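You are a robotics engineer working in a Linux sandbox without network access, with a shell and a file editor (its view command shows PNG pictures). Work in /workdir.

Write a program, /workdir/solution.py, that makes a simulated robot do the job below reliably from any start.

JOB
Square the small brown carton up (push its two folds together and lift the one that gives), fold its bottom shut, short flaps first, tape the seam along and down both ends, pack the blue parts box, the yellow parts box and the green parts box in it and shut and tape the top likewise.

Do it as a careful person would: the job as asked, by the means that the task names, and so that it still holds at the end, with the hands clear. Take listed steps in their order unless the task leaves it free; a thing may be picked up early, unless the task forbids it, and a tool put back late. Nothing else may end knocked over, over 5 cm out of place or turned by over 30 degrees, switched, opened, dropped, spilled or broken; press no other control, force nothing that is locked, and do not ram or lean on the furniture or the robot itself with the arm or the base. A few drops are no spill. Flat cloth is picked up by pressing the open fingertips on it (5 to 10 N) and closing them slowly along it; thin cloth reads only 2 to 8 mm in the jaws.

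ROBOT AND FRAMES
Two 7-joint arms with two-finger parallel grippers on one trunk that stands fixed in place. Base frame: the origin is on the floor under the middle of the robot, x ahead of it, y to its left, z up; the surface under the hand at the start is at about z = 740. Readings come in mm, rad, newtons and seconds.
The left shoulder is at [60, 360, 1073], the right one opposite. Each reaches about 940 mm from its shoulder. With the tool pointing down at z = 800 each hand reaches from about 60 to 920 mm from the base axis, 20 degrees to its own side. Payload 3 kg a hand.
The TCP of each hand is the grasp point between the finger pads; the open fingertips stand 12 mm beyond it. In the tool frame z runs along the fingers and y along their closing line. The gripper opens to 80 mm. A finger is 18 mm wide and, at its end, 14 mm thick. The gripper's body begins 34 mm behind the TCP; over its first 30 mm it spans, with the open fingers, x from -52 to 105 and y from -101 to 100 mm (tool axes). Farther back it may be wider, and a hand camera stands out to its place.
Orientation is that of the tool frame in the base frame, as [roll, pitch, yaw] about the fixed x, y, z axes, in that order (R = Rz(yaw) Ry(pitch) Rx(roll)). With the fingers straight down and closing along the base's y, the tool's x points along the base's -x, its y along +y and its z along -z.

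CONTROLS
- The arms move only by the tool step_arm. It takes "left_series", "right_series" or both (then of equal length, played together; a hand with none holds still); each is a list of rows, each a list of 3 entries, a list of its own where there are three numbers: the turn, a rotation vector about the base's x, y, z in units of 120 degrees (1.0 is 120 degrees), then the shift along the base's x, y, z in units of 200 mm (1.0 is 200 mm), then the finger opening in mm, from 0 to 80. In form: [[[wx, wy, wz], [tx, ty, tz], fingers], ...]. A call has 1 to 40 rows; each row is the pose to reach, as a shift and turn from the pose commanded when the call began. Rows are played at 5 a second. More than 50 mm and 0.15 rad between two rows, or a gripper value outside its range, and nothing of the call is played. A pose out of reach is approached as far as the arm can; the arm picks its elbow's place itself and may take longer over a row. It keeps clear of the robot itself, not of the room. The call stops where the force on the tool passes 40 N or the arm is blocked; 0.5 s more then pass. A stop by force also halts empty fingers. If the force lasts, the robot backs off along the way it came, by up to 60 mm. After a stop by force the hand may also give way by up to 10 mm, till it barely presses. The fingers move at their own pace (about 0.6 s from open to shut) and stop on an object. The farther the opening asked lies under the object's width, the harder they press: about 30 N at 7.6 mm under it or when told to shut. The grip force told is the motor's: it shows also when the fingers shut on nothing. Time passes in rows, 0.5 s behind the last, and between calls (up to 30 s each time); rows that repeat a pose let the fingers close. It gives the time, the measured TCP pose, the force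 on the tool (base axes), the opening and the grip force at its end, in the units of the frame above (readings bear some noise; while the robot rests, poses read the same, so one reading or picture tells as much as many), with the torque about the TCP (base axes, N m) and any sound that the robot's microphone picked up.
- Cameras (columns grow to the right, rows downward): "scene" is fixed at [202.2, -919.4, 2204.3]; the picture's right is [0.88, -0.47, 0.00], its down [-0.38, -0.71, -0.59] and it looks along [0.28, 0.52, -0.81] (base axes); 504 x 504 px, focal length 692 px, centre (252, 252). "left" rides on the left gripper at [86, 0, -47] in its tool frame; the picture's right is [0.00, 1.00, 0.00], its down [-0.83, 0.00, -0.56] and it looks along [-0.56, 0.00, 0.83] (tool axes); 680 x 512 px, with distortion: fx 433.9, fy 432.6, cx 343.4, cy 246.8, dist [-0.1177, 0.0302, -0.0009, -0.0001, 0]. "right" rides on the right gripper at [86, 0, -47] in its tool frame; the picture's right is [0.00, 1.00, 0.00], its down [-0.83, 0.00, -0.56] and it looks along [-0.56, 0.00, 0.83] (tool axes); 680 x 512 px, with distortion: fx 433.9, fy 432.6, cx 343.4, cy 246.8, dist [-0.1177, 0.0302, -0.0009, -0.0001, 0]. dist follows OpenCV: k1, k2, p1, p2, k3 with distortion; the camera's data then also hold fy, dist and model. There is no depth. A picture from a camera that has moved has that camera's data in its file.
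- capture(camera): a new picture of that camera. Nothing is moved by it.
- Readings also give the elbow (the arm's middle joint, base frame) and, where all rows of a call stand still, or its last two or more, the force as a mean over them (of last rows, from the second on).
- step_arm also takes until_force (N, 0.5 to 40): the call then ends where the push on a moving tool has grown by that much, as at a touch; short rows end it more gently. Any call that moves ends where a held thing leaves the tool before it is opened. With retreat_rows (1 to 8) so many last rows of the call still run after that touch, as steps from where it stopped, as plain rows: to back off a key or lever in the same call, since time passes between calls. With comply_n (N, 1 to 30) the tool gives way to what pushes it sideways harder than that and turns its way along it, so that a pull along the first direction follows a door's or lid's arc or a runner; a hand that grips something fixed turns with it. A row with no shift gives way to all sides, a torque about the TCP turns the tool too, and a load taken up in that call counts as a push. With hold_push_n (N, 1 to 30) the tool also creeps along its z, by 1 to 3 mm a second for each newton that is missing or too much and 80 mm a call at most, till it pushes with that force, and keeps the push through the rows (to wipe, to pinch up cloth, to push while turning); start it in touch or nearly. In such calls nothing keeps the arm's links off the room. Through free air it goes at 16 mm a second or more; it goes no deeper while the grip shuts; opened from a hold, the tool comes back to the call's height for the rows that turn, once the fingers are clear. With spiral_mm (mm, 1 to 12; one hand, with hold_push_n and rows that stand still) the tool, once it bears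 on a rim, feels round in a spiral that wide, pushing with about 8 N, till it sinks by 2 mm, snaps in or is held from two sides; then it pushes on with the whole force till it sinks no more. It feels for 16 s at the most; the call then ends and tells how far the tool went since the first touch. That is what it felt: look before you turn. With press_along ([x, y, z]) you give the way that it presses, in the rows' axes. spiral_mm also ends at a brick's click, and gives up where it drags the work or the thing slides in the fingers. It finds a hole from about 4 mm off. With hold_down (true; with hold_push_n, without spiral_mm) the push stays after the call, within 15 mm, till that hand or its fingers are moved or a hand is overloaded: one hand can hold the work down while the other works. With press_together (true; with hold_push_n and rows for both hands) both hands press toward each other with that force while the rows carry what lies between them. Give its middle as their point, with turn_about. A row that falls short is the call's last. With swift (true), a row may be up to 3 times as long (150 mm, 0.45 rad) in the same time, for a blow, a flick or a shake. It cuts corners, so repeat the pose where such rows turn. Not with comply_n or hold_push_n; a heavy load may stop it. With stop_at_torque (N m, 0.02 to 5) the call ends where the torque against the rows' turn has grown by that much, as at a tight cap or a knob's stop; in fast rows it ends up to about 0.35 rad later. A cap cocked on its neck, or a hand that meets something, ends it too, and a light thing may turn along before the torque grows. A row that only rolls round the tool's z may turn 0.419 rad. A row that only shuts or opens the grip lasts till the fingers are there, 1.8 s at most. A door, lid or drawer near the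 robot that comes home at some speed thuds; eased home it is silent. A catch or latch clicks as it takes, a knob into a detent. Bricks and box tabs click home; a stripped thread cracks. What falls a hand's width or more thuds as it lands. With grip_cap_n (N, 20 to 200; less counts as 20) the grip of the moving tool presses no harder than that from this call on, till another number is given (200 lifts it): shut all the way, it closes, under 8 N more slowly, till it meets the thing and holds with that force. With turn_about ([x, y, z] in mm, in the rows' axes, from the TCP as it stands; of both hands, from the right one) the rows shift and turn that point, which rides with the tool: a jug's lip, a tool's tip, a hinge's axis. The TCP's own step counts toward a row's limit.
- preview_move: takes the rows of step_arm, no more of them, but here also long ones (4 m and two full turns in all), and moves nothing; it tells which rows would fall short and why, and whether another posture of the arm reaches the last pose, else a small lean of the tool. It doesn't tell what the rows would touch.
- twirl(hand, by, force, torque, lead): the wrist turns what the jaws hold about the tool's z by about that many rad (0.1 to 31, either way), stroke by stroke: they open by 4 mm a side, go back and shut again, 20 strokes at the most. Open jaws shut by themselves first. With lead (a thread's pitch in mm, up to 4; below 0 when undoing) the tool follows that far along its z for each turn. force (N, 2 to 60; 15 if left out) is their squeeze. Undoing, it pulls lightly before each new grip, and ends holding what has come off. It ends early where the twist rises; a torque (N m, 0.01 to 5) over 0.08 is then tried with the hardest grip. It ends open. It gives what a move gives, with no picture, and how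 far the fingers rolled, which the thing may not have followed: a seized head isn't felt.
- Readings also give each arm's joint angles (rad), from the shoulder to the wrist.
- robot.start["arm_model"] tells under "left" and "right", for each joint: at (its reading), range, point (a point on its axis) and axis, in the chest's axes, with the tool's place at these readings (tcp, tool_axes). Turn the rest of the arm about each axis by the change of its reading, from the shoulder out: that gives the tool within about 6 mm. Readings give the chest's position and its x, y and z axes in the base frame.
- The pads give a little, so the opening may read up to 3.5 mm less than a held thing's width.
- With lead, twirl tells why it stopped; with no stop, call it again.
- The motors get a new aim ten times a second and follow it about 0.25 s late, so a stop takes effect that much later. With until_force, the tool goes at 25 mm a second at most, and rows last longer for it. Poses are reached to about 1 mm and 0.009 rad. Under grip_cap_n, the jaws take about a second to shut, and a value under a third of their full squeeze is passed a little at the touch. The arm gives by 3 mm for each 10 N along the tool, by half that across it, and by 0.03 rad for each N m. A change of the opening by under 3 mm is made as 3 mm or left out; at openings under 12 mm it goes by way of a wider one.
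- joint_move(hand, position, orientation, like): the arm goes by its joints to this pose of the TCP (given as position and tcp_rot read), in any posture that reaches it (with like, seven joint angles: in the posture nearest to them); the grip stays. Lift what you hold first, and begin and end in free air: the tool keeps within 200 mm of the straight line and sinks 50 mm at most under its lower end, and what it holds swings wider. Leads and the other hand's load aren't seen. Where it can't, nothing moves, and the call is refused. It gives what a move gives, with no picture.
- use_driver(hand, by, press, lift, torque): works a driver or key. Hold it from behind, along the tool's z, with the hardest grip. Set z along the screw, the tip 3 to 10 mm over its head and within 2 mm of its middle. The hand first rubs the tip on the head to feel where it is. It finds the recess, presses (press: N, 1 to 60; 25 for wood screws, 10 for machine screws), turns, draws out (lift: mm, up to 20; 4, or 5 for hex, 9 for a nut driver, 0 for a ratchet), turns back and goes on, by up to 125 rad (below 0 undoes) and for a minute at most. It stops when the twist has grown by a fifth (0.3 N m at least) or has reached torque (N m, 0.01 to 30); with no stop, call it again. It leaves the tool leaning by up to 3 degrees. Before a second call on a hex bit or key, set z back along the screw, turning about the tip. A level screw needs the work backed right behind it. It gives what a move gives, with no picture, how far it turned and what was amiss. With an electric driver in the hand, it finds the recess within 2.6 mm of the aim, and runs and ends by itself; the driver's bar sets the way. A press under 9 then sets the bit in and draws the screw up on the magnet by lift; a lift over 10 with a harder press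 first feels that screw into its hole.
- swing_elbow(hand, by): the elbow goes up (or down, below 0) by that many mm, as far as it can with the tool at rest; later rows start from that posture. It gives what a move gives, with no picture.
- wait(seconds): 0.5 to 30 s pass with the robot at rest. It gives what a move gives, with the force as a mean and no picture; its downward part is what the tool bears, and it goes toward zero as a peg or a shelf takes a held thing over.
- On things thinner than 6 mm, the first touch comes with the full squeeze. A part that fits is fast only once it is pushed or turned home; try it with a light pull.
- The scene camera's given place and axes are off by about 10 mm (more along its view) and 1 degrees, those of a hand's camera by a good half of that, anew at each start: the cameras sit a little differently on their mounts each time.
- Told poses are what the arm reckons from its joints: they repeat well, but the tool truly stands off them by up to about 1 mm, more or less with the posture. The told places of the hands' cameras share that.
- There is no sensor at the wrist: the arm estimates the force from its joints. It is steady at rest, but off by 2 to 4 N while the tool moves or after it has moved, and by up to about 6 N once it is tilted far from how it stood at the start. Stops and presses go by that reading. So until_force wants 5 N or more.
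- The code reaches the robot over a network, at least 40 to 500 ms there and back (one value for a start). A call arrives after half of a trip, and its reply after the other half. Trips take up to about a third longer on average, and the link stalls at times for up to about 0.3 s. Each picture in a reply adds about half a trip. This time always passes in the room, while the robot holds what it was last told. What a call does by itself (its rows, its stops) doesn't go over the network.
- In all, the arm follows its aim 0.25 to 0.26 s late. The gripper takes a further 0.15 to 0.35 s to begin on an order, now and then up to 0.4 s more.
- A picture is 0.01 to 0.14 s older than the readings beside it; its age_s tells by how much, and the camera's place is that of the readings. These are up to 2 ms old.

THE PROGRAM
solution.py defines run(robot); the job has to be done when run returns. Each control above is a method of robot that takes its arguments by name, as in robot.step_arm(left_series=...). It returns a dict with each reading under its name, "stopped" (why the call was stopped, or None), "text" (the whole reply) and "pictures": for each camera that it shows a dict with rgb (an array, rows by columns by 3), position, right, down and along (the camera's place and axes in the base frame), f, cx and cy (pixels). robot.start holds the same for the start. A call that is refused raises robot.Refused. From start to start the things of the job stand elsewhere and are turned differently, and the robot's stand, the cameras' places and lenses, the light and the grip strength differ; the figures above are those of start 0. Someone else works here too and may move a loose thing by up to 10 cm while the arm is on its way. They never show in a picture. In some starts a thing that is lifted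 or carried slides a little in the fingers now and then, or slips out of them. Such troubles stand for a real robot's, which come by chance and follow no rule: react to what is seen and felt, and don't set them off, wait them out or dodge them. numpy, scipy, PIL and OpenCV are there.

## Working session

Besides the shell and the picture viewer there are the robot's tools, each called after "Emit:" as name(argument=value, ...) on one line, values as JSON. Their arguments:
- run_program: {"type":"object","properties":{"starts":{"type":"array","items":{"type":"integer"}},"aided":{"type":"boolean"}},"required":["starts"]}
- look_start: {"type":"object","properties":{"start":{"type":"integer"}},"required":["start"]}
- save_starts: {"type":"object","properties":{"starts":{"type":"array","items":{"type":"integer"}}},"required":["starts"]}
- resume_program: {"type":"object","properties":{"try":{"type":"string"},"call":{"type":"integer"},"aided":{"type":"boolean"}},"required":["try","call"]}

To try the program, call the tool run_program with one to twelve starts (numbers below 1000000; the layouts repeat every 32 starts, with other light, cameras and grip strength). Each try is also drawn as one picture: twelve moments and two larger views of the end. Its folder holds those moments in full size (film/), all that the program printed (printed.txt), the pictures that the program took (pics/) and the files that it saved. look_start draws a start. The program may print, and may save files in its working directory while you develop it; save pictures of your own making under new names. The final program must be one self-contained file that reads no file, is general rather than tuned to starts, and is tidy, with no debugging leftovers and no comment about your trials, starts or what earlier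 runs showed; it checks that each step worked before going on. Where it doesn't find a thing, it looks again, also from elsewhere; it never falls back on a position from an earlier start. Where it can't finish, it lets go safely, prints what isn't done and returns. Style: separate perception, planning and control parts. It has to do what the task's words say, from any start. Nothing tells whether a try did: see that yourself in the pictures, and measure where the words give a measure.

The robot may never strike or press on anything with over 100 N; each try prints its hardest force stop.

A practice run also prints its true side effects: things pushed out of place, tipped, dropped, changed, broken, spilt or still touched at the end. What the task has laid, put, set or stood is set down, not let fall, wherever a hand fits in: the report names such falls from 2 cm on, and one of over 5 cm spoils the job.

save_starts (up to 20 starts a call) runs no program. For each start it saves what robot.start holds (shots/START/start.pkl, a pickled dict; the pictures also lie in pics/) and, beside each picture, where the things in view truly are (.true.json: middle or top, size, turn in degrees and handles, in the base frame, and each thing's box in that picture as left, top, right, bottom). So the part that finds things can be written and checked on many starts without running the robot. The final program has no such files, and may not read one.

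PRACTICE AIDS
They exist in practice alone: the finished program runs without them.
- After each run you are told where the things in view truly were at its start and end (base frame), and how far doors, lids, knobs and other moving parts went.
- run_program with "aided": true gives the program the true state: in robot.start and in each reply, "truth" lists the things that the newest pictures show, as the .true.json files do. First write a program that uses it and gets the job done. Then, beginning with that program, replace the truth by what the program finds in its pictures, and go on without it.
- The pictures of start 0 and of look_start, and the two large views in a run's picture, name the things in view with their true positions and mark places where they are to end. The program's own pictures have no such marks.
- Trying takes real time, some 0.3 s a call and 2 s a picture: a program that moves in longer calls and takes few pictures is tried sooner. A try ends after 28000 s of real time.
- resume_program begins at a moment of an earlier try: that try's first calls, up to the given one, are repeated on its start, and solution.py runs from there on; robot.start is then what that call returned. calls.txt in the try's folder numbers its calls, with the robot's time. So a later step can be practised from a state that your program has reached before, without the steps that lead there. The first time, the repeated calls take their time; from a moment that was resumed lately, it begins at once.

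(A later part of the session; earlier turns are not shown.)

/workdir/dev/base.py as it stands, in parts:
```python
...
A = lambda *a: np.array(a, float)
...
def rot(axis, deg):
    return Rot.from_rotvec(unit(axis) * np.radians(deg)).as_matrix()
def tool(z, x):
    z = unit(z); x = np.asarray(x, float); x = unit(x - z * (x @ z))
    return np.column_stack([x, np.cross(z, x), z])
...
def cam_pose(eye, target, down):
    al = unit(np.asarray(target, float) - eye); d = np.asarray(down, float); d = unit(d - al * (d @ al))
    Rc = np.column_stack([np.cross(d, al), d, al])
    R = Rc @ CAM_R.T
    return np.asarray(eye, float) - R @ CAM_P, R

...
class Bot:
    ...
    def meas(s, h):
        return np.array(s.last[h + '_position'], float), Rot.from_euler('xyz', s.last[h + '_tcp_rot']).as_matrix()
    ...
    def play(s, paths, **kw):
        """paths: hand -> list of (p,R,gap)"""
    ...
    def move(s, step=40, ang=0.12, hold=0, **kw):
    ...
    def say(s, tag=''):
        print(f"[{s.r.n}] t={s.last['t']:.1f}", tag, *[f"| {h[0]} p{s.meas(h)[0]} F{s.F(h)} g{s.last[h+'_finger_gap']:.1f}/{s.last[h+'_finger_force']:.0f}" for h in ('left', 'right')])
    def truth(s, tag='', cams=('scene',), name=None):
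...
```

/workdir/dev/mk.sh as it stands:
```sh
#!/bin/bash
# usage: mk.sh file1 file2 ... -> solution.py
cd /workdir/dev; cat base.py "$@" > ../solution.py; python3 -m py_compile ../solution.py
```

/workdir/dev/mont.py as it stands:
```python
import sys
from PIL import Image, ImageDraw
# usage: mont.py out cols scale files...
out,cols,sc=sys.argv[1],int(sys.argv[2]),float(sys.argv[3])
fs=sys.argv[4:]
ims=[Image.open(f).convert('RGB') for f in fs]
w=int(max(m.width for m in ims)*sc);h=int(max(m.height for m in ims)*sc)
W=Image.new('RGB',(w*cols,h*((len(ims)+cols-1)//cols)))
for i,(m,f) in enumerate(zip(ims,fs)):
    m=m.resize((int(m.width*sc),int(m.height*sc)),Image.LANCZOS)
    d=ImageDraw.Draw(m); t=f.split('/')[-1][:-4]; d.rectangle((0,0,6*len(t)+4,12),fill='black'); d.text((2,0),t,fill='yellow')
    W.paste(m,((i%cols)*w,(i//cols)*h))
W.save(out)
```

View /tmp/b.png

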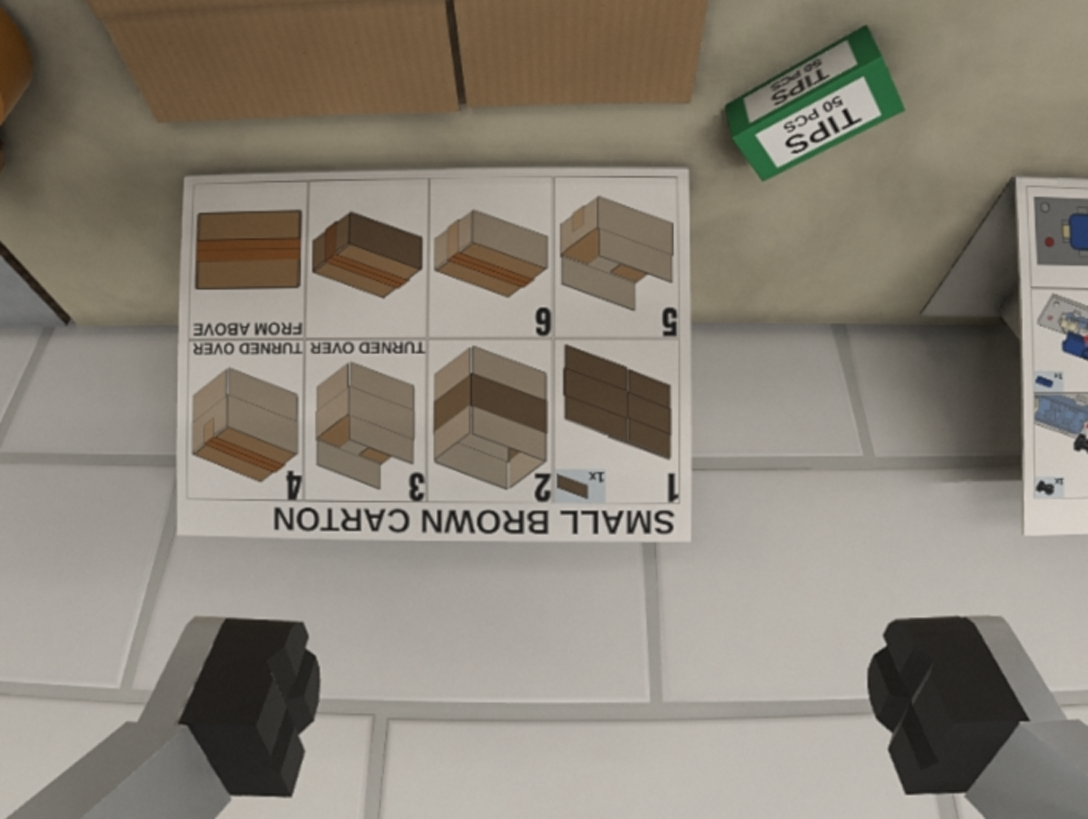

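```bash
cd /workdir; python3 -c "
import cv2
im=cv2.imread('runs/004_start0/board.png')[105:320,115:435][::-1,::-1]; cv2.imwrite('/tmp/b.png',cv2.resize(im,None,fx=3.6,fy=3.6,interpolation=cv2.INTER_CUBIC))"
```

```text
(no output)
```

View /tmp/b.png

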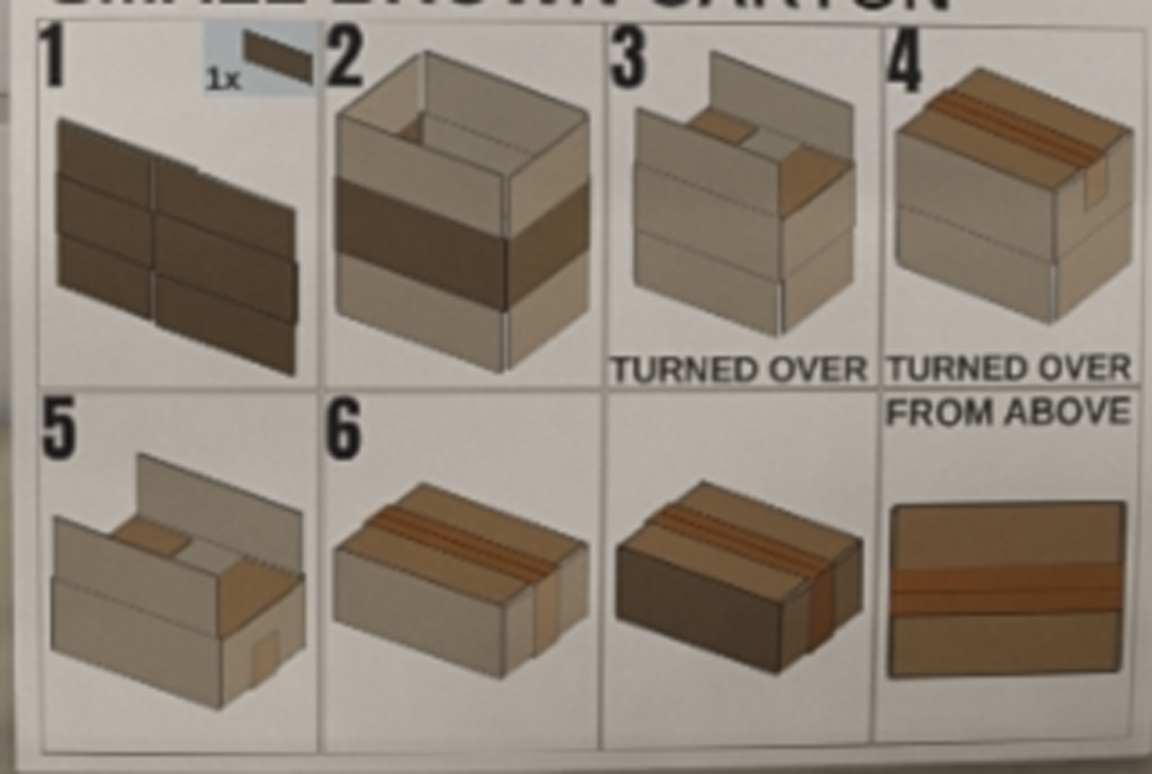

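```bash
cd /workdir/dev; cat >> base.py <<'E'
def jmove(b, h, p, R, like=None):
    kw = dict(like=[float(v) for v in like]) if like is not None else {}
    b.last = b.r.joint_move(hand=h, position=[float(v) for v in p], orientation=[float(v) for v in Rot.from_matrix(R).as_euler('xyz')], **kw)
    b.cmd[h] = b.meas(h)
    print('  jm', h, b.last['stopped'], np.round(b.last[h + '_joint angles'], 2).tolist())
E
cat > e5.py <<'E'
def run(robot):
    b = Bot(robot, 45)
    b.cmd['right'] = (A(720, -229, 923.5), tool(-Z, -Y))
    H = A(681, 21, 803)
    R = tool(A(1, 0, -0.08), Z)
    def left(psi, r=55, off=2):
        a = np.radians(psi)
        c = H + r * A(-np.cos(a), -np.sin(a), 0) + off * A(-np.sin(a), np.cos(a), 0)
        return (c + A(-12, 14 if psi <= 90 else np.interp(psi, [90, 110], [14, -14]), 0), R, 0)
    b.move(left=(A(560, 200, 950), None, 0))
    jmove(b, 'left', A(560, 120, 900), R, [0.2, 1.02, 0.58, 1.86, -2.68, 1.5, -0.58])
    b.move(left=[(A(540, 50, 810), R, 0), left(0, off=12)]); b.say('ready')
    prev = 0
    for psi in (30, 60, 80, 90, 60, 30, 60, 90, 105, 120, 135, 90, 60, 30):
        b.play({'left': [left(t) for t in np.linspace(prev, psi, 5)[1:]] + [left(psi)] * 2}); prev = psi; b.say(f'psi {psi}')
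        b.truth(psi, ('scene', 'left'), f'f{b.r.n}')
        if b.last['stopped']: break
E
./mk.sh e5.py
```

```text
(no output)
```

Emit:
resume_program(try="018_start10", call=45, aided=true)

```text
start 10: the program ran to its end; ended at 90 s after 45 calls; force stops 0; side effects: pc carton right is still touched; pc carton back is still touched; picture: runs/019_start10/film.png
truly, at the start (base frame, mm): small brown carton middle [730.0, -100.0, 742.0], turned -90.0 degrees; blue parts box middle [915.0, 106.0, 760.0], turned 109.0 degrees; small brown carton inside top [685.0, -100.0, 828.0], turned -90.0 degrees; yellow parts box middle [658.0, 217.0, 760.0], turned 137.0 degrees; green parts box middle [815.0, 119.0, 760.0], turned 89.0 degrees; small brown carton back bottom flap middle [636.0, -270.0, 752.0], turned to 0.0 degrees (shut 90.0, open 0.0); small brown carton right bottom flap middle [640.0, -305.0, 745.0], turned to -0.0 degrees (shut 90.0, open 0.0); small brown carton back wall middle [730.0, -270.0, 752.0], turned to 178.0 degrees (shut 90.0, open 0.0); small brown carton right wall middle [730.0, -305.0, 745.0], turned to 2.0 degrees (shut 90.0, open 0.0); small brown carton front bottom flap middle [636.0, -100.0, 742.0], turned to 0.0 degrees (shut 90.0, open 0.0); small brown carton left bottom flap middle [640.0, -65.0, 749.0], turned to 0.0 degrees (shut 90.0, open 0.0); red button middle [640.0, 380.0, 746.0], turned -90.0 degrees; small brown carton back top flap middle [824.0, -270.0, 752.0], turned to 0.0 degrees (shut 90.0, open 0.0); small brown carton right top flap middle [820.0, -305.0, 745.0], turned to -0.0 degrees (shut 90.0, open 0.0); cream shaft socket middle [633.0, 459.0, 750.0], turned -80.0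 degrees; small brown carton left wall middle [730.0, -65.0, 749.0], turned to 2.0 degrees (shut 90.0, open 0.0)
truly, at the end (base frame, mm): small brown carton middle [756.0, -103.0, 742.0], turned -101.0 degrees; blue parts box middle [915.0, 106.0, 760.0], turned 109.0 degrees; small brown carton inside top [712.0, -94.0, 828.0], turned -101.0 degrees; yellow parts box middle [658.0, 217.0, 760.0], turned 137.0 degrees; green parts box middle [815.0, 119.0, 760.0], turned 89.0 degrees; small brown carton left bottom flap middle [702.0, -1.0, 829.0], turned to 53.0 degrees (shut 90.0, open 0.0); small brown carton right wall middle [732.0, -221.0, 829.0], turned to 91.2 degrees (shut 90.0, open 0.0); small brown carton front bottom flap middle [664.0, -85.0, 742.0], turned to 0.1 degrees (shut 90.0, open 0.0); small brown carton right bottom flap middle [644.0, -203.0, 828.0], turned to -0.0 degrees (shut 90.0, open 0.0); small brown carton back wall middle [756.0, -100.0, 915.0], turned to 88.8 degrees (shut 90.0, open 0.0); small brown carton right top flap middle [820.0, -239.0, 828.0], turned to -0.0 degrees (shut 90.0, open 0.0); small brown carton back bottom flap middle [664.0, -81.0, 916.0], turned to -1.1 degrees (shut 90.0, open 0.0); small brown carton left wall middle [780.0, 18.0, 829.0], turned to 91.2 degrees (shut 90.0, open 0.0); small brown carton back top flap middle [848.0, -118.0, 915.0], turned to 0.0 degrees (shut 90.0, open 0.0); small brown carton front top flap middle [848.0, -122.0, 742.0], turned to 0.1 degrees (shut 90.0, open 0.0); leaflet middle [1024.0, -185.0, 873.0], turned -90.0 degrees
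truly, parts that move: small brown carton back bottom flap turns from 90 (shut) to 0 (open) degrees: 0 at the start, -2.8 to 0 on the way, -1.1 at the end; small brown carton right bottom flap turns from 90 (shut) to 0 (open) degrees: -0 at the start, -0 to -0 on the way, -0 at the end; small brown carton back wall turns from 90 (shut) to 0 (open) degrees: 178 at the start, 79.6 to 178 on the way, 88.8 at the end; small brown carton right wall turns from 90 (shut) to 0 (open) degrees: 2 at the start, 2 to 100.4 on the way, 91.2 at the end; small brown carton front bottom flap turns from 90 (shut) to 0 (open) degrees: 0 at the start, 0 to 0.1 on the way, 0.1 at the end; small brown carton left bottom flap turns from 90 (shut) to 0 (open) degrees: 0 at the start, 0 to 95.2 on the way, 53 at the end; small brown carton back top flap turns from 90 (shut) to 0 (open) degrees: 0 at the start, 0 to 0 on the way, 0 at the end; small brown carton right top flap turns from 90 (shut) to 0 (open) degrees: -0 at the start, -0 to -0 on the way, -0 at the end
 F[ 3.4 -2.   7.6] g30.1/0
   T 90 [735.0, -103.0, 742.0] yaw -91.0 tilt 0 bbf=-2 btf=0 bw=90 fbf=0 ftf=0 lbf=80 lw=90 rbf=-0 rtf=-0 rw=90
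[61] t=65.6 psi 60 | l p[640.  -12.1 802.8] F[ 1.5  6.1 -3.4] g0.0/20 | r p[ 721.1 -229.6  926.3] F[ 3.4 -0.3  7.6] g30.1/0
   T 60 [735.0, -102.0, 742.0] yaw -91.0 tilt 0 bbf=-1 btf=0 bw=89 fbf=0 ftf=0 lbf=54 lw=91 rbf=-0 rtf=-0 rw=91
[64] t=68.2 psi 30 | l p[620.5   9.1 802.6] F[ 3.   4.3 -4.6] g0.0/19 | r p[ 721.1 -229.4  926.3] F[3.3 0.2 7.6] g30.1/0
   T 30 [734.0, -102.0, 742.0] yaw -91.0 tilt 0 bbf=-1 btf=0 bw=89 fbf=0 ftf=0 lbf=42 lw=91 rbf=-0 rtf=-0 rw=91
[67] t=70.9 psi 60 | l p[640.  -11.9 802.6] F[-0.5  4.7 -4.1] g0.0/19 | r p[ 721.1 -229.5  926.3] F[3.1 0.1 7.5] g30.1/0
   T 60 [735.0, -102.0, 742.0] yaw -91.0 tilt 0 bbf=-1 btf=0 bw=89 fbf=0 ftf=0 lbf=54 lw=91 rbf=-0 rtf=-0 rw=91
[70] t=73.5 psi 90 | l p[666.8 -20.  802.9] F[-2.5  4.3 -3.6] g0.0/20 | r p[ 721.1 -230.1  926.3] F[ 3.2 -0.8  7.7] g30.1/1
   T 90 [741.0, -105.0, 742.0] yaw -94.0 tilt 0 bbf=-1 btf=0 bw=89 fbf=0 ftf=0 lbf=73 lw=91 rbf=-0 rtf=-0 rw=91
[73] t=76.1 psi 105 | l p[682.1 -38.8 802.4] F[-0.6  6.2 -3.9] g0.0/19 | r p[ 721.2 -230.3  926.4] F[ 2.9 -1.3  7.7] g30.1/1
   T 105 [741.0, -105.0, 742.0] yaw -94.0 tilt 0 bbf=-3 btf=0 bw=89 fbf=0 ftf=0 lbf=89 lw=91 rbf=-0 rtf=-0 rw=91
[76] t=78.8 psi 120 | l p[694.3 -43.  802.3] F[-0.8  3.3 -4.9] g0.0/19 | r p[ 721.4 -229.8  926.4] F[3.7 0.1 7.7] g30.4/1
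   T 120 [744.0, -106.0, 742.0] yaw -96.0 tilt 0 bbf=-3 btf=0 bw=88 fbf=0 ftf=0 lbf=95 lw=92 rbf=-0 rtf=-0 rw=92
[79] t=81.4 psi 135 | l p[707.1 -33.5 802.6] F[ 0.4  5.1 -5.9] g0.0/19 | r p[ 721.4 -229.1  926. ] F[ 2.5 -0.4  7.3] g30.1/1
   T 135 [755.0, -103.0, 742.0] yaw -101.0 tilt 0 bbf=-3 btf=0 bw=89 fbf=0 ftf=0 lbf=92 lw=91 rbf=-0 rtf=-0 rw=91
[82] t=84.0 psi 90 | l p[667.4 -20.8 803.5] F[ 0.   3.4 -4.2] g0.0/20 | r p[ 721.3 -229.2  926. ] F[ 2.4 -0.3  7.3] g30.1/1
   T 90 [756.0, -103.0, 742.0] yaw -101.0 tilt 0 bbf=-1 btf=0 bw=89 fbf=0 ftf=0 lbf=61 lw=91 rbf=-0 rtf=-0 rw=91
[85] t=86.6 psi 60 | l p[640.1 -11.9 802.7] F[ 1.7  3.8 -3.1] g0.0/20 | r p[ 721.3 -229.2  926. ] F[ 2.3 -0.4  7.2] g30.1/0
   T 60 [756.0, -103.0, 742.0] yaw -101.0 tilt 0 bbf=-1 btf=0 bw=89 fbf=0 ftf=0 lbf=53 lw=91 rbf=-0 rtf=-0 rw=91
[88] t=89.2 psi 30 | l p[620.9   8.6 803. ] F[ 2.   4.1 -3.6] g0.0/20 | r p[ 721.3 -229.2  926. ] F[ 2.2 -0.3  7.2] g30.1/0
   T 30 [756.0, -103.0, 742.0] yaw -101.0 tilt 0 bbf=-1 btf=0 bw=89 fbf=0 ftf=0 lbf=53 lw=91 rbf=-0 rtf=-0 rw=91
```

```bash
cd /workdir; head -c 2200 runs/019_start10/printed.txt; cd runs/019_start10; python3 /workdir/dev/mont.py /tmp/m.png 2 0.9 f76_s.png f76_l.png f88_s.png f88_l.png
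```

```text
  jm left None [0.66, 0.33, -0.02, 2.51, -2.46, 1.25, -0.18]
[48] t=53.1 ready | l p[614.5  46.1 802.7] F[ 0.9  3.9 -2.8] g0.0/19 | r p[ 720.9 -229.7  926.2] F[-0.1  0.5  9.6] g30.1/0
[49] t=55.0 psi 30 | l p[620.   10.1 802.9] F[ 0.2  9.2 -1.9] g0.0/19 | r p[ 721.  -230.5  926.2] F[ 2.1 -1.8  8.2] g30.1/0
   T 30 [730.0, -101.0, 742.0] yaw -89.0 tilt 0 bbf=0 btf=0 bw=90 fbf=0 ftf=0 lbf=26 ltf=0 lw=90 rbf=-0 rtf=-0 rw=90
[52] t=57.7 psi 60 | l p[639.1 -11.3 802.9] F[-1.   8.3 -3.3] g0.0/20 | r p[ 721.  -230.4  926.2] F[ 2.3 -1.6  8.1] g30.1/0
   T 60 [730.0, -101.0, 742.0] yaw -89.0 tilt 0 bbf=0 btf=0 bw=90 fbf=0 lbf=57 lw=90 rbf=-0 rtf=-0 rw=90
[55] t=60.3 psi 80 | l p[656.  -18.1 802.2] F[-2.8  6.8 -2.2] g0.0/19 | r p[ 721.3 -230.8  926.2] F[ 3.  -2.3  7.9] g29.8/0
   T 80 [733.0, -102.0, 742.0] yaw -91.0 tilt 0 bbf=-1 btf=0 bw=90 fbf=0 ftf=0 lbf=72 lw=90 rbf=-0 rtf=-0 rw=90
[58] t=63.0 psi 90 | l p[666.3 -20.3 802.2] F[-1.7  6.8 -3.3] g0.0/19 | r p[ 721.4 -230.6  926.2] F[ 3.4 -2.   7.6] g30.1/0
   T 90 [735.0, -103.0, 742.0] yaw -91.0 tilt 0 bbf=-2 btf=0 bw=90 fbf=0 ftf=0 lbf=80 lw=90 rbf=-0 rtf=-0 rw=90
[61] t=65.6 psi 60 | l p[640.  -12.1 802.8] F[ 1.5  6.1 -3.4] g0.0/20 | r p[ 721.1 -229.6  926.3] F[ 3.4 -0.3  7.6] g30.1/0
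   T 60 [735.0, -102.0, 742.0] yaw -91.0 tilt 0 bbf=-1 btf=0 bw=89 fbf=0 ftf=0 lbf=54 lw=91 rbf=-0 rtf=-0 rw=91
[64] t=68.2 psi 30 | l p[620.5   9.1 802.6] F[ 3.   4.3 -4.6] g0.0/19 | r p[ 721.1 -229.4  926.3] F[3.3 0.2 7.6] g30.1/0
   T 30 [734.0, -102.0, 742.0] yaw -91.0 tilt 0 bbf=-1 btf=0 bw=89 fbf=0 ftf=0 lbf=42 lw=91 rbf=-0 rtf=-0 rw=91
[67] t=70.9 psi 60 | l p[640.  -11.9 802.6] F[-0.5  4.7 -4.1] g0.0/19 | r p[ 721.1 -229.5  926.3] F[3.1 0.1 7.5] g30.1/0
   T 60 [735.0, -102.0, 742.0] yaw -91.0 tilt 0 bbf=-1 btf=0 bw=89 fbf=0 ftf=0 lbf=54 lw=91 rbf=-0 rtf=-0 rw=91
[70] t=73.5 psi 90 | l p[666.8 -20.  802.9] F[-2.5  4.3 -3.6] g0.0/20 | r p[ 721.1 -230.1  926.3] F[ 3.2 -0.8  7.7] g30.1/1
   T 90 [741.0, -105.0, 742.0] yaw -94.0 tilt 0 bbf=-1 btf=0 bw=89 fbf=0 ftf=0 lbf=73 lw=91 rbf=-0 rtf=-0 rw=91
[73] t=76.1 psi 105 | l p[682.1 -38.8 802.4] F[-0.6  6.2 -3.9] g0.0/19 | r p[ 721.2 -230.3  926.4] F[ 2.9 -1.3  7.7] g30.1/1
   T 105 [7
```

View /tmp/m.png

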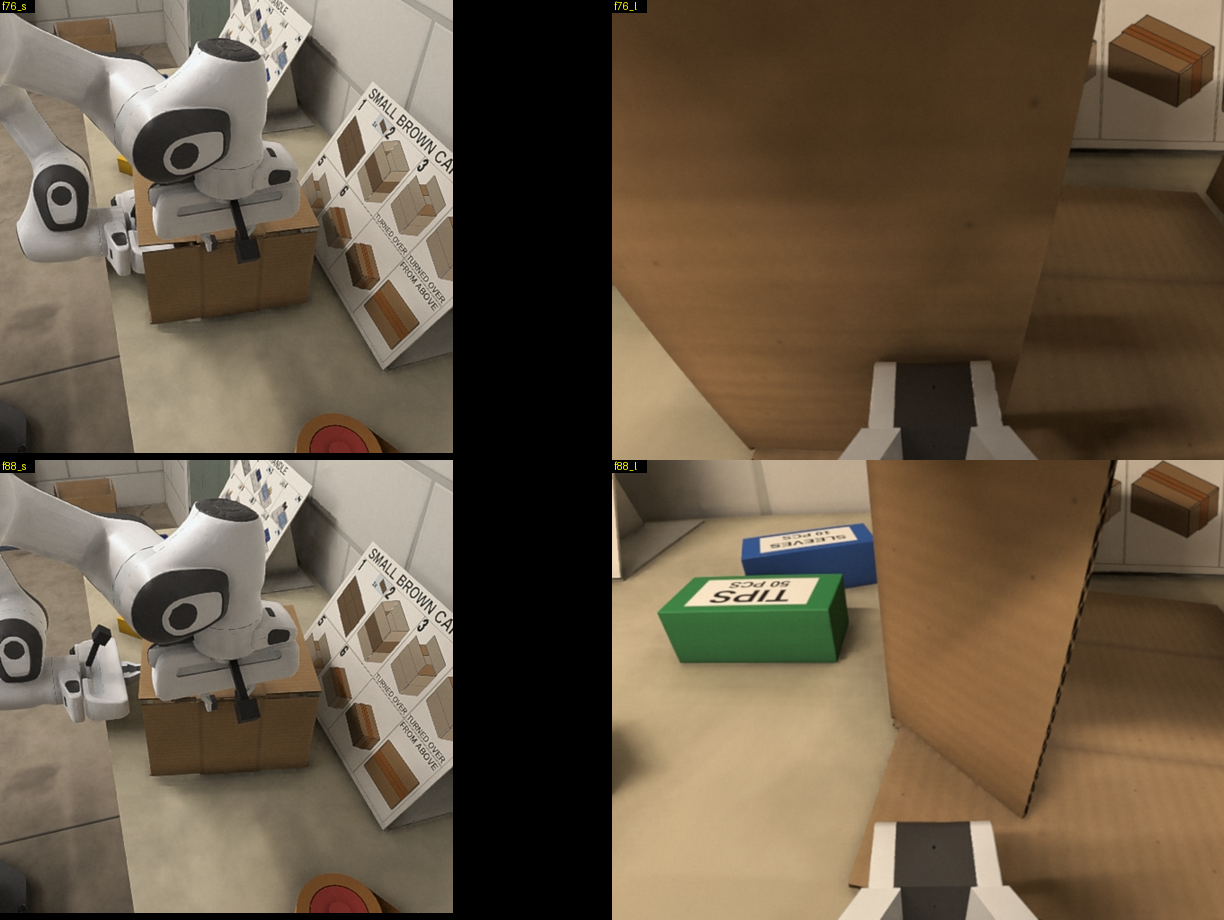

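```bash
cd /workdir/dev; cat > e5.py <<'E'
def run(robot):
    b = Bot(robot, 90)
    p = b.cmd['right'][0]
    b.move(right=(p + A(0, 0, 8),), step=3, hold=3); b.say()
    b.truth('lift', ('scene', 'left'), 'a')
    b.move(right=(p + A(0, -10, 40),), step=5, hold=3); b.say()
    b.move(right=(A(550, -450, 1050),), hold=3); b.say()
    b.truth('away', ('scene', 'left'), 'b')
    b.r.wait(seconds=20)
    b.truth('away', ('scene', 'left'), 'c')
E
./mk.sh e5.py; tail -3 ../runs/019_start10/calls.txt
```

```text
88 89.2 s step_arm
89 89.5 s capture
90 89.8 s capture
```

Emit:
resume_program(try="019_start10", call=90, aided=true)

```text
start 10: the program ran to its end; ended at 120 s after 10 calls; force stops 0; side effects: none; picture: runs/020_start10/film.png
truly, at the start (base frame, mm): small brown carton middle [730.0, -100.0, 742.0], turned -90.0 degrees; blue parts box middle [915.0, 106.0, 760.0], turned 109.0 degrees; small brown carton inside top [685.0, -100.0, 828.0], turned -90.0 degrees; yellow parts box middle [658.0, 217.0, 760.0], turned 137.0 degrees; green parts box middle [815.0, 119.0, 760.0], turned 89.0 degrees; small brown carton back bottom flap middle [636.0, -270.0, 752.0], turned to 0.0 degrees (shut 90.0, open 0.0); small brown carton right bottom flap middle [640.0, -305.0, 745.0], turned to -0.0 degrees (shut 90.0, open 0.0); small brown carton back wall middle [730.0, -270.0, 752.0], turned to 178.0 degrees (shut 90.0, open 0.0); small brown carton right wall middle [730.0, -305.0, 745.0], turned to 2.0 degrees (shut 90.0, open 0.0); small brown carton front bottom flap middle [636.0, -100.0, 742.0], turned to 0.0 degrees (shut 90.0, open 0.0); small brown carton left bottom flap middle [640.0, -65.0, 749.0], turned to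 0.0 degrees (shut 90.0, open 0.0); red button middle [640.0, 380.0, 746.0], turned -90.0 degrees; small brown carton back top flap middle [824.0, -270.0, 752.0], turned to 0.0 degrees (shut 90.0, open 0.0); small brown carton right top flap middle [820.0, -305.0, 745.0], turned to -0.0 degrees (shut 90.0, open 0.0); cream shaft socket middle [633.0, 459.0, 750.0], turned -80.0 degrees; small brown carton left wall middle [730.0, -65.0, 749.0], turned to 2.0 degrees (shut 90.0, open 0.0)
truly, at the end (base frame, mm): small brown carton middle [756.0, -91.0, 742.0], turned -101.0 degrees; blue parts box middle [915.0, 106.0, 760.0], turned 109.0 degrees; small brown carton inside top [712.0, -82.0, 829.0], turned -101.0 degrees; yellow parts box middle [658.0, 217.0, 760.0], turned 137.0 degrees; green parts box middle [815.0, 119.0, 760.0], turned 89.0 degrees; small brown carton left bottom flap middle [701.0, 5.0, 827.0], turned to 52.9 degrees (shut 90.0, open 0.0); small brown carton front bottom flap middle [664.0, -73.0, 742.0], turned to -0.1 degrees (shut 90.0, open 0.0); small brown carton back bottom flap middle [663.0, -81.0, 916.0], turned to -1.1 degrees (shut 90.0, open 0.0); small brown carton left wall middle [779.0, 24.0, 829.0], turned to 87.1 degrees (shut 90.0, open 0.0); small brown carton back wall middle [755.0, -99.0, 915.0], turned to 92.9 degrees (shut 90.0, open 0.0); small brown carton right bottom flap middle [643.0, -197.0, 828.0], turned to -0.0 degrees (shut 90.0, open 0.0); small brown carton right wall middle [732.0, -215.0, 829.0], turned to 87.1 degrees (shut 90.0, open 0.0); small brown carton front top flap middle [848.0, -109.0, 742.0], turned to 0.1 degrees (shut 90.0, open 0.0); small brown carton back top flap middle [847.0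, -118.0, 915.0], turned to 0.0 degrees (shut 90.0, open 0.0); small brown carton right top flap middle [820.0, -232.0, 828.0], turned to -0.0 degrees (shut 90.0, open 0.0); red tape gun middle [754.0, -523.0, 769.0], turned 5.0 degrees
truly, parts that move: small brown carton back bottom flap turns from 90 (shut) to 0 (open) degrees: 0 at the start, -2.8 to 0 on the way, -1.1 at the end; small brown carton right bottom flap turns from 90 (shut) to 0 (open) degrees: -0 at the start, -0 to -0 on the way, -0 at the end; small brown carton back wall turns from 90 (shut) to 0 (open) degrees: 178 at the start, 79.6 to 178 on the way, 92.9 at the end; small brown carton right wall turns from 90 (shut) to 0 (open) degrees: 2 at the start, 2 to 100.4 on the way, 87.1 at the end; small brown carton front bottom flap turns from 90 (shut) to 0 (open) degrees: 0 at the start, -0.1 to 0.1 on the way, -0.1 at the end; small brown carton left bottom flap turns from 90 (shut) to 0 (open) degrees: 0 at the start, 0 to 95.2 on the way, 52.9 at the end; small brown carton back top flap turns from 90 (shut) to 0 (open) degrees: 0 at the start, 0 to 0 on the way, 0 at the end; small brown carton right top flap turns from 90 (shut) to 0 (open) degrees: -0 at the start, -0 to -0 on the way, -0 at the end
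  off right [ 719.2 -229.5  927.5] [ 721.1 -229.3  934. ]
[91] t=91.9  | l p[620.8   8.8 802.8] F[ 2.   4.1 -3.5] g0.0/19 | r p[ 719.2 -229.5  927.5] F[ 1.3 -0.4 -0.2] g29.8/0
   T lift [756.0, -91.0, 742.0] yaw -101.0 tilt 0 bbf=-1 btf=0 bw=93 fbf=-0 ftf=0 lbf=53 lw=87 rbf=-0 rtf=-0 rw=87
  off right [ 719.8 -239.5  959.8] [ 721.1 -239.3  966. ]
[94] t=95.3  | l p[620.8   8.7 802.8] F[ 2.1  3.8 -3.6] g0.0/20 | r p[ 719.8 -239.5  959.8] F[ 0.3  1.2 -1.1] g30.1/0
  off right [ 547.8 -450.1 1043.5] [ 550. -450. 1050.]
[95] t=98.2  | l p[620.9   8.7 802.7] F[ 0.9  2.7 -3.5] g0.0/19 | r p[ 547.8 -450.1 1043.5] F[ 0.9 -0.6 -1.4] g30.1/0
   T away [756.0, -91.0, 742.0] yaw -101.0 tilt 0 bbf=-1 btf=0 bw=93 fbf=-0 ftf=0 lbf=53 lw=87 rbf=-0 rtf=-0 rw=87
   T away [756.0, -91.0, 742.0] yaw -101.0 tilt 0 bbf=-1 btf=0 bw=93 fbf=-0 ftf=0 lbf=53 lw=87 rbf=-0 rtf=-0 rw=87
```

```bash
cd /workdir/dev; cat > e5.py <<'E'
def run(robot):
    b = Bot(robot, 100)
    C0 = A(755.5, -95, 828.5); w = rot(Z, -11) @ -X; v = Z; u = np.cross(v, w)
    F0 = np.column_stack([u, v, w])
    G = tool(-Z, X)           # in carton frame
    def hand(C, F, gap, out=0): return (C + F @ A(0, 87, 114 + out), F @ G, gap)
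    b.move(left=[(A(540, 20, 830),), (A(530, 0, 915),)])
    b.move(left=hand(C0, F0, 40, 70)); b.say('pre'); print(b.last['left_joint angles'])
    b.move(left=hand(C0, F0, 40), step=15, hold=1)
    b.move(left=hand(C0, F0, 0), hold=5); b.say('grip')
    b.truth('grip', ('scene',))
    C1 = A(700, -60, 900)
    b.move(left=hand(C1, F0, 0), step=15, hold=3); b.say('lift'); b.truth('lift')
    b.move(right=cam_pose(A(560, -520, 1050), A(700, -60, 870), -Z))
    for a0, a1 in ((0, 30), (30, 60), (60, 90)):
        b.play({'left': [hand(C1 + Z * 45 * np.sin(np.radians(min(2 * a, 90))), F0 @ rot(X, -a), 0) for a in np.linspace(a0, a1, 9)[1:]]}); b.say(a1); print(b.last['left_joint angles'])
        b.truth(a1, ('scene', 'right'), f'a{a1}')
        if b.last['stopped']: return
    F2 = np.eye(3)
    b.move(left=hand(A(700, -60, 945), F2, 0), ang=0.08); b.say('yaw'); print(b.last['left_joint angles'])
    b.truth('yaw', ('scene', 'right'), 'yaw')
E
python3 - <<'E'
import sys; sys.path.insert(0,'/workdir/dev')
from base import *
w = rot(Z, -11) @ -X; v = Z; u = np.cross(v, w); F0=np.column_stack([u,v,w]); print(F0@rot(X,-90), F0@tool(-Z,X))
E
./mk.sh e5.py; tail -1 ../runs/020_start10/calls.txt
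```

```text
[[-0.2  1.  -0. ]
 [-1.  -0.2  0. ]
 [ 0.   0.   1. ]] [[-0.2  0.   1. ]
 [-1.   0.  -0.2]
 [ 0.  -1.   0. ]]
100 120.2 s capture
```

Emit:
resume_program(try="020_start10", call=100, aided=true)

```text
start 10: the program ran to its end; ended at 148 s after 14 calls; force stops 0; side effects: pc carton back bottom is still touched; picture: runs/021_start10/film.png
truly, at the start (base frame, mm): small brown carton middle [730.0, -100.0, 742.0], turned -90.0 degrees; blue parts box middle [915.0, 106.0, 760.0], turned 109.0 degrees; small brown carton inside top [685.0, -100.0, 828.0], turned -90.0 degrees; yellow parts box middle [658.0, 217.0, 760.0], turned 137.0 degrees; green parts box middle [815.0, 119.0, 760.0], turned 89.0 degrees; small brown carton back bottom flap middle [636.0, -270.0, 752.0], turned to 0.0 degrees (shut 90.0, open 0.0); small brown carton right bottom flap middle [640.0, -305.0, 745.0], turned to -0.0 degrees (shut 90.0, open 0.0); small brown carton back wall middle [730.0, -270.0, 752.0], turned to 178.0 degrees (shut 90.0, open 0.0); small brown carton right wall middle [730.0, -305.0, 745.0], turned to 2.0 degrees (shut 90.0, open 0.0); small brown carton front bottom flap middle [636.0, -100.0, 742.0], turned to 0.0 degrees (shut 90.0, open 0.0); small brown carton left bottom flap middle [640.0, -65.0, 749.0], turned to 0.0 degrees (shut 90.0, open 0.0); red button middle [640.0, 380.0, 746.0], turned -90.0 degrees; small brown carton back top flap middle [824.0, -270.0, 752.0], turned to 0.0 degrees (shut 90.0, open 0.0); small brown carton right top flap middle [820.0, -305.0, 745.0], turned to -0.0 degrees (shut 90.0, open 0.0); cream shaft socket middle [633.0, 459.0, 750.0], turned -80.0 degrees; small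 brown carton left wall middle [730.0, -65.0, 749.0], turned to 2.0 degrees (shut 90.0, open 0.0)
truly, at the end (base frame, mm): small brown carton middle [636.0, -40.0, 894.0], turned -101.0 degrees; blue parts box middle [915.0, 106.0, 760.0], turned 109.0 degrees; yellow parts box middle [658.0, 217.0, 760.0], turned 137.0 degrees; green parts box middle [815.0, 119.0, 760.0], turned 89.0 degrees; small brown carton back bottom flap middle [720.0, -69.0, 1072.0], turned to -1.2 degrees (shut 90.0, open 0.0); small brown carton back wall middle [773.0, -79.0, 995.0], turned to 94.3 degrees (shut 90.0, open 0.0); small brown carton left bottom flap middle [678.0, 35.0, 1002.0], turned to 52.8 degrees (shut 90.0, open 0.0); small brown carton right bottom flap middle [630.0, -169.0, 1018.0], turned to -0.0 degrees (shut 90.0, open 0.0); small brown carton front bottom flap middle [582.0, -30.0, 970.0], turned to -2.1 degrees (shut 90.0, open 0.0); small brown carton right wall middle [681.0, -179.0, 945.0], turned to 85.7 degrees (shut 90.0, open 0.0); small brown carton left wall middle [728.0, 60.0, 944.0], turned to 85.7 degrees (shut 90.0, open 0.0); small brown carton back top flap middle [826.0, -90.0, 918.0], turned to 0.0 degrees (shut 90.0, open 0.0); small brown carton right top flap middle [732.0, -190.0, 872.0], turned to -0.0 degrees (shut 90.0, open 0.0); small brown carton left top flap middle [779.0, 49.0, 871.0], turned to 0.0 degrees (shut 90.0, open 0.0); small brown carton front top flap middle [690.0, -51.0, 818.0], turned to 0.2 degrees (shut 90.0, open 0.0); red tape gun middle [754.0, -523.0, 769.0], turned 5.0 degrees
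truly, parts that move: small brown carton back bottom flap turns from 90 (shut) to 0 (open) degrees: 0 at the start, -1.2 to 1.7 on the way, -1.2 at the end; small brown carton right bottom flap turns from 90 (shut) to 0 (open) degrees: -0 at the start, -0 to -0 on the way, -0 at the end; small brown carton back wall turns from 90 (shut) to 0 (open) degrees: 178 at the start, 88.8 to 178 on the way, 94.3 at the end; small brown carton right wall turns from 90 (shut) to 0 (open) degrees: 2 at the start, 2 to 91.2 on the way, 85.7 at the end; small brown carton front bottom flap turns from 90 (shut) to 0 (open) degrees: 0 at the start, -2.1 to 0.1 on the way, -2.1 at the end; small brown carton left bottom flap turns from 90 (shut) to 0 (open) degrees: 0 at the start, 0 to 53 on the way, 52.8 at the end; small brown carton back top flap turns from 90 (shut) to 0 (open) degrees: 0 at the start, 0 to 0 on the way, 0 at the end; small brown carton right top flap turns from 90 (shut) to 0 (open) degrees: -0 at the start, -0 to -0 on the way, -0 at the end
[102] t=125.8 pre | l p[575.2 -59.8 915.8] F[ 0.4  3.5 -4.9] g40.0/0 | r p[ 548.1 -450.  1043.5] F[ 0.7  0.7 -0.4] g30.1/0
[0.958, 0.527, -0.119, 2.145, -2.414, 1.166, -1.84]
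[104] t=130.2 grip | l p[644.  -73.1 915.2] F[ 2.3  4.3 -4.4] g3.2/28 | r p[ 548.2 -449.9 1043.5] F[ 1.1  0.8 -0.7] g30.1/0
   T grip [756.0, -91.0, 742.0] yaw -101.0 tilt 0 bbf=-0 btf=0 bw=93 fbf=-0 ftf=0 lbf=53 lw=87 rbf=-0 rtf=-0 rw=87
[106] t=133.3 lift | l p[588.  -38.5 986.5] F[ 0.8  3.1 -6.1] g3.2/28 | r p[ 548.2 -449.9 1043.5] F[ 0.8  0.9 -1.1] g30.1/0
   T lift [694.0, -53.0, 811.0] yaw -101.0 tilt 2 bbf=2 btf=0 bw=94 fbf=-1 ftf=0 lbf=53 lw=86 rbf=-0 rtf=-0 rw=86
  stopped: short ['right hand out of reach, approached as far as the arm can: row 20 (row 20: joint 5, 6 at its end (1 is
[109] t=143.2 30 | l p[ 645.6  -49.1 1071.1] F[ 1.3  1.4 -4.6] g3.2/28 | r p[ 572.8 -454.2  992.5] F[-0.8  2.9  0. ] g30.1/0
[0.789, 0.293, -0.22, 1.888, -1.674, 0.3, -2.779]
   T 30 [656.0, -44.0, 865.0] yaw -101.0 tilt 31 bbf=1 btf=0 bw=94 fbf=-1 ftf=0 lbf=53 lw=86 rbf=-0 rtf=-0 rw=86
  stopped: short ['left hand out of reach, approached as far as the arm can: row 8 (row 8: joint 7 at its end (1 is at th
[112] t=147.2 60 | l p[ 709.9  -61.  1088.9] F[ 1.   0.6 -2.8] g3.2/28 | r p[ 572.6 -454.1  992.9] F[-1.1  2.1 -0.8] g30.1/0
[-0.309, 1.101, 1.497, 1.496, -1.611, 1.218, -3.641]
   T 60 [636.0, -40.0, 894.0] yaw -101.0 tilt 55 bbf=-1 btf=0 bw=94 fbf=-2 ftf=0 lbf=53 ltf=0 lw=86 rbf=-0 rtf=-0 rw=86
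```

```bash
cd /workdir/dev; cat > e5.py <<'E'
def run(robot):
    b = Bot(robot, 100)
    C0 = A(755.5, -95, 828.5); w = rot(Z, -11) @ -X; v = Z; u = np.cross(v, w)
    F0 = np.column_stack([u, v, w])
    G = tool(-Z, -X)           # in carton frame
    def hand(C, F, gap, out=0): return (C + F @ A(0, 87, 114 + out), F @ G, gap)
    b.move(left=[(A(540, 20, 830),), (A(530, 0, 915),)], right=(A(520, -430, 1000), tool(-Z, -X), 80))
    b.move(left=hand(C0, F0, 40, 70)); b.say('pre'); print(b.last['left_joint angles'])
    b.move(left=hand(C0, F0, 40), step=15, hold=1)
    b.move(left=hand(C0, F0, 0), hold=5); b.say('grip')
    C1 = A(700, -60, 900)
    b.move(left=hand(C1, F0, 0), step=15, hold=3); b.say('lift')
    for a0, a1 in ((0, 45), (45, 90)):
        b.play({'left': [hand(C1 + Z * 30 * np.sin(np.radians(min(2 * a, 90))), F0 @ rot(X, -a), 0) for a in np.linspace(a0, a1, 12)[1:]]}); b.say(a1); print(b.last['left_joint angles'])
        if b.last['stopped']: return
    F2 = np.eye(3)
    b.move(left=hand(A(700, -60, 910), F2, 0), ang=0.08, hold=2); b.say('yaw'); print(b.last['left_joint angles'])
    b.truth('yaw')
    for z in (880, 877, 874, 871, 868):
        b.move(left=hand(A(700, -60, z), F2, 0), step=8, hold=3); b.say(z); b.truth(z)
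    b.move(left=hand(A(700, -60, 876), F2, 0), hold=2)
    b.move(left=hand(A(700, -60, 876), F2, 30), hold=4)
    b.move(left=hand(A(700, -60, 876), F2, 30, 80), hold=1)
    b.truth('stand', ('scene', 'left'), 'st')
E
./mk.sh e5.py
```

```text
(no output)
```

Emit:
resume_program(try="020_start10", call=100, aided=true)

```text
start 10: the program ran to its end; ended at 141 s after 7 calls; force stops 0; side effects: pc carton back bottom is still touched; picture: runs/022_start10/film.png
truly, at the start (base frame, mm): small brown carton middle [730.0, -100.0, 742.0], turned -90.0 degrees; blue parts box middle [915.0, 106.0, 760.0], turned 109.0 degrees; small brown carton inside top [685.0, -100.0, 828.0], turned -90.0 degrees; yellow parts box middle [658.0, 217.0, 760.0], turned 137.0 degrees; green parts box middle [815.0, 119.0, 760.0], turned 89.0 degrees; small brown carton back bottom flap middle [636.0, -270.0, 752.0], turned to 0.0 degrees (shut 90.0, open 0.0); small brown carton right bottom flap middle [640.0, -305.0, 745.0], turned to -0.0 degrees (shut 90.0, open 0.0); small brown carton back wall middle [730.0, -270.0, 752.0], turned to 178.0 degrees (shut 90.0, open 0.0); small brown carton right wall middle [730.0, -305.0, 745.0], turned to 2.0 degrees (shut 90.0, open 0.0); small brown carton front bottom flap middle [636.0, -100.0, 742.0], turned to 0.0 degrees (shut 90.0, open 0.0); small brown carton left bottom flap middle [640.0, -65.0, 749.0], turned to 0.0 degrees (shut 90.0, open 0.0); red button middle [640.0, 380.0, 746.0], turned -90.0 degrees; small brown carton back top flap middle [824.0, -270.0, 752.0], turned to 0.0 degrees (shut 90.0, open 0.0); small brown carton right top flap middle [820.0, -305.0, 745.0], turned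 to -0.0 degrees (shut 90.0, open 0.0); cream shaft socket middle [633.0, 459.0, 750.0], turned -80.0 degrees; small brown carton left wall middle [730.0, -65.0, 749.0], turned to 2.0 degrees (shut 90.0, open 0.0)
truly, at the end (base frame, mm): small brown carton middle [624.0, -39.0, 902.0], turned -101.0 degrees; blue parts box middle [915.0, 106.0, 760.0], turned 109.0 degrees; yellow parts box middle [658.0, 217.0, 760.0], turned 137.0 degrees; green parts box middle [815.0, 119.0, 760.0], turned 89.0 degrees; small brown carton back bottom flap middle [764.0, -78.0, 1037.0], turned to -2.7 degrees (shut 90.0, open 0.0); small brown carton back wall middle [786.0, -82.0, 946.0], turned to 94.0 degrees (shut 90.0, open 0.0); small brown carton left bottom flap middle [701.0, 29.0, 994.0], turned to 52.9 degrees (shut 90.0, open 0.0); small brown carton right bottom flap middle [659.0, -176.0, 1011.0], turned to -0.0 degrees (shut 90.0, open 0.0); small brown carton front bottom flap middle [599.0, -34.0, 992.0], turned to -1.6 degrees (shut 90.0, open 0.0); small brown carton right wall middle [682.0, -180.0, 924.0], turned to 86.0 degrees (shut 90.0, open 0.0); small brown carton left wall middle [728.0, 59.0, 924.0], turned to 86.0 degrees (shut 90.0, open 0.0); small brown carton back top flap middle [810.0, -86.0, 856.0], turned to 0.0 degrees (shut 90.0, open 0.0); small brown carton right top flap middle [705.0, -184.0, 837.0], turned to -0.0 degrees (shut 90.0, open 0.0); small brown carton left top flap middle [751.0, 55.0, 837.0], turned to 0.0 degrees (shut 90.0, open 0.0); small brown carton front top flap middle [648.0, -43.0, 811.0], turned to 0.1 degrees (shut 90.0, open 0.0); red tape gun middle [754.0, -523.0, 769.0], turned 5.0 degrees
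truly, parts that move: small brown carton back bottom flap turns from 90 (shut) to 0 (open) degrees: 0 at the start, -2.7 to 1.5 on the way, -2.7 at the end; small brown carton right bottom flap turns from 90 (shut) to 0 (open) degrees: -0 at the start, -0 to -0 on the way, -0 at the end; small brown carton back wall turns from 90 (shut) to 0 (open) degrees: 178 at the start, 92.9 to 178 on the way, 94 at the end; small brown carton right wall turns from 90 (shut) to 0 (open) degrees: 2 at the start, 2 to 87.1 on the way, 86 at the end; small brown carton front bottom flap turns from 90 (shut) to 0 (open) degrees: 0 at the start, -1.6 to 0 on the way, -1.6 at the end; small brown carton left bottom flap turns from 90 (shut) to 0 (open) degrees: 0 at the start, 0 to 52.9 on the way, 52.9 at the end; small brown carton back top flap turns from 90 (shut) to 0 (open) degrees: 0 at the start, 0 to 0 on the way, 0 at the end; small brown carton right top flap turns from 90 (shut) to 0 (open) degrees: -0 at the start, -0 to -0 on the way, -0 at the end
[102] t=128.0 pre | l p[575.  -59.7 915.5] F[ 1.6  3.  -3.9] g40.0/0 | r p[ 520.2 -430.3 1000.2] F[ 0.   0.3 -0.8] g80.0/0
[0.627, 0.536, 0.22, 2.162, -2.487, 1.274, 1.21]
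[104] t=132.2 grip | l p[643.4 -72.8 915.5] F[ 0.6  3.  -4. ] g3.2/28 | r p[ 520.2 -430.4 1000.2] F[-0.1  0.1 -0.8] g80.0/0
[105] t=135.0 lift | l p[588.4 -38.1 986.6] F[ 1.   3.9 -5.3] g3.2/28 | r p[ 520.2 -430.4 1000.2] F[ 0.   0.2 -0.7] g80.0/0
[106] t=138.1 45 | l p[ 680.8  -56.1 1071.9] F[ 1.8  1.2 -2. ] g3.2/28 | r p[ 520.2 -430.4 1000.2] F[-0.1 -0.2 -1.3] g80.0/0
[0.325, 0.391, 0.291, 1.772, -1.044, 0.419, -0.36]
  stopped: short ['left hand out of reach, approached as far as the arm can: row 9 (row 9: the arm is stretched; short by
[107] t=141.1 90 | l p[ 760.5  -72.  1058.6] F[ 2.1  0.2 -2.8] g3.2/28 | r p[ 519.9 -430.1 1000.5] F[ 0.   1.4 -1. ] g80.0/0
[0.483, 1.168, 0.454, 0.328, -0.506, 1.487, -1.136]
```

```bash
cd /workdir/dev; sed -i 's/C1 = A(700, -60, 900)/C1 = A(650, -30, 900)/; s/A(700, -60,/A(690, -30,/g' e5.py; ./mk.sh e5.py
```

```text
(no output)
```

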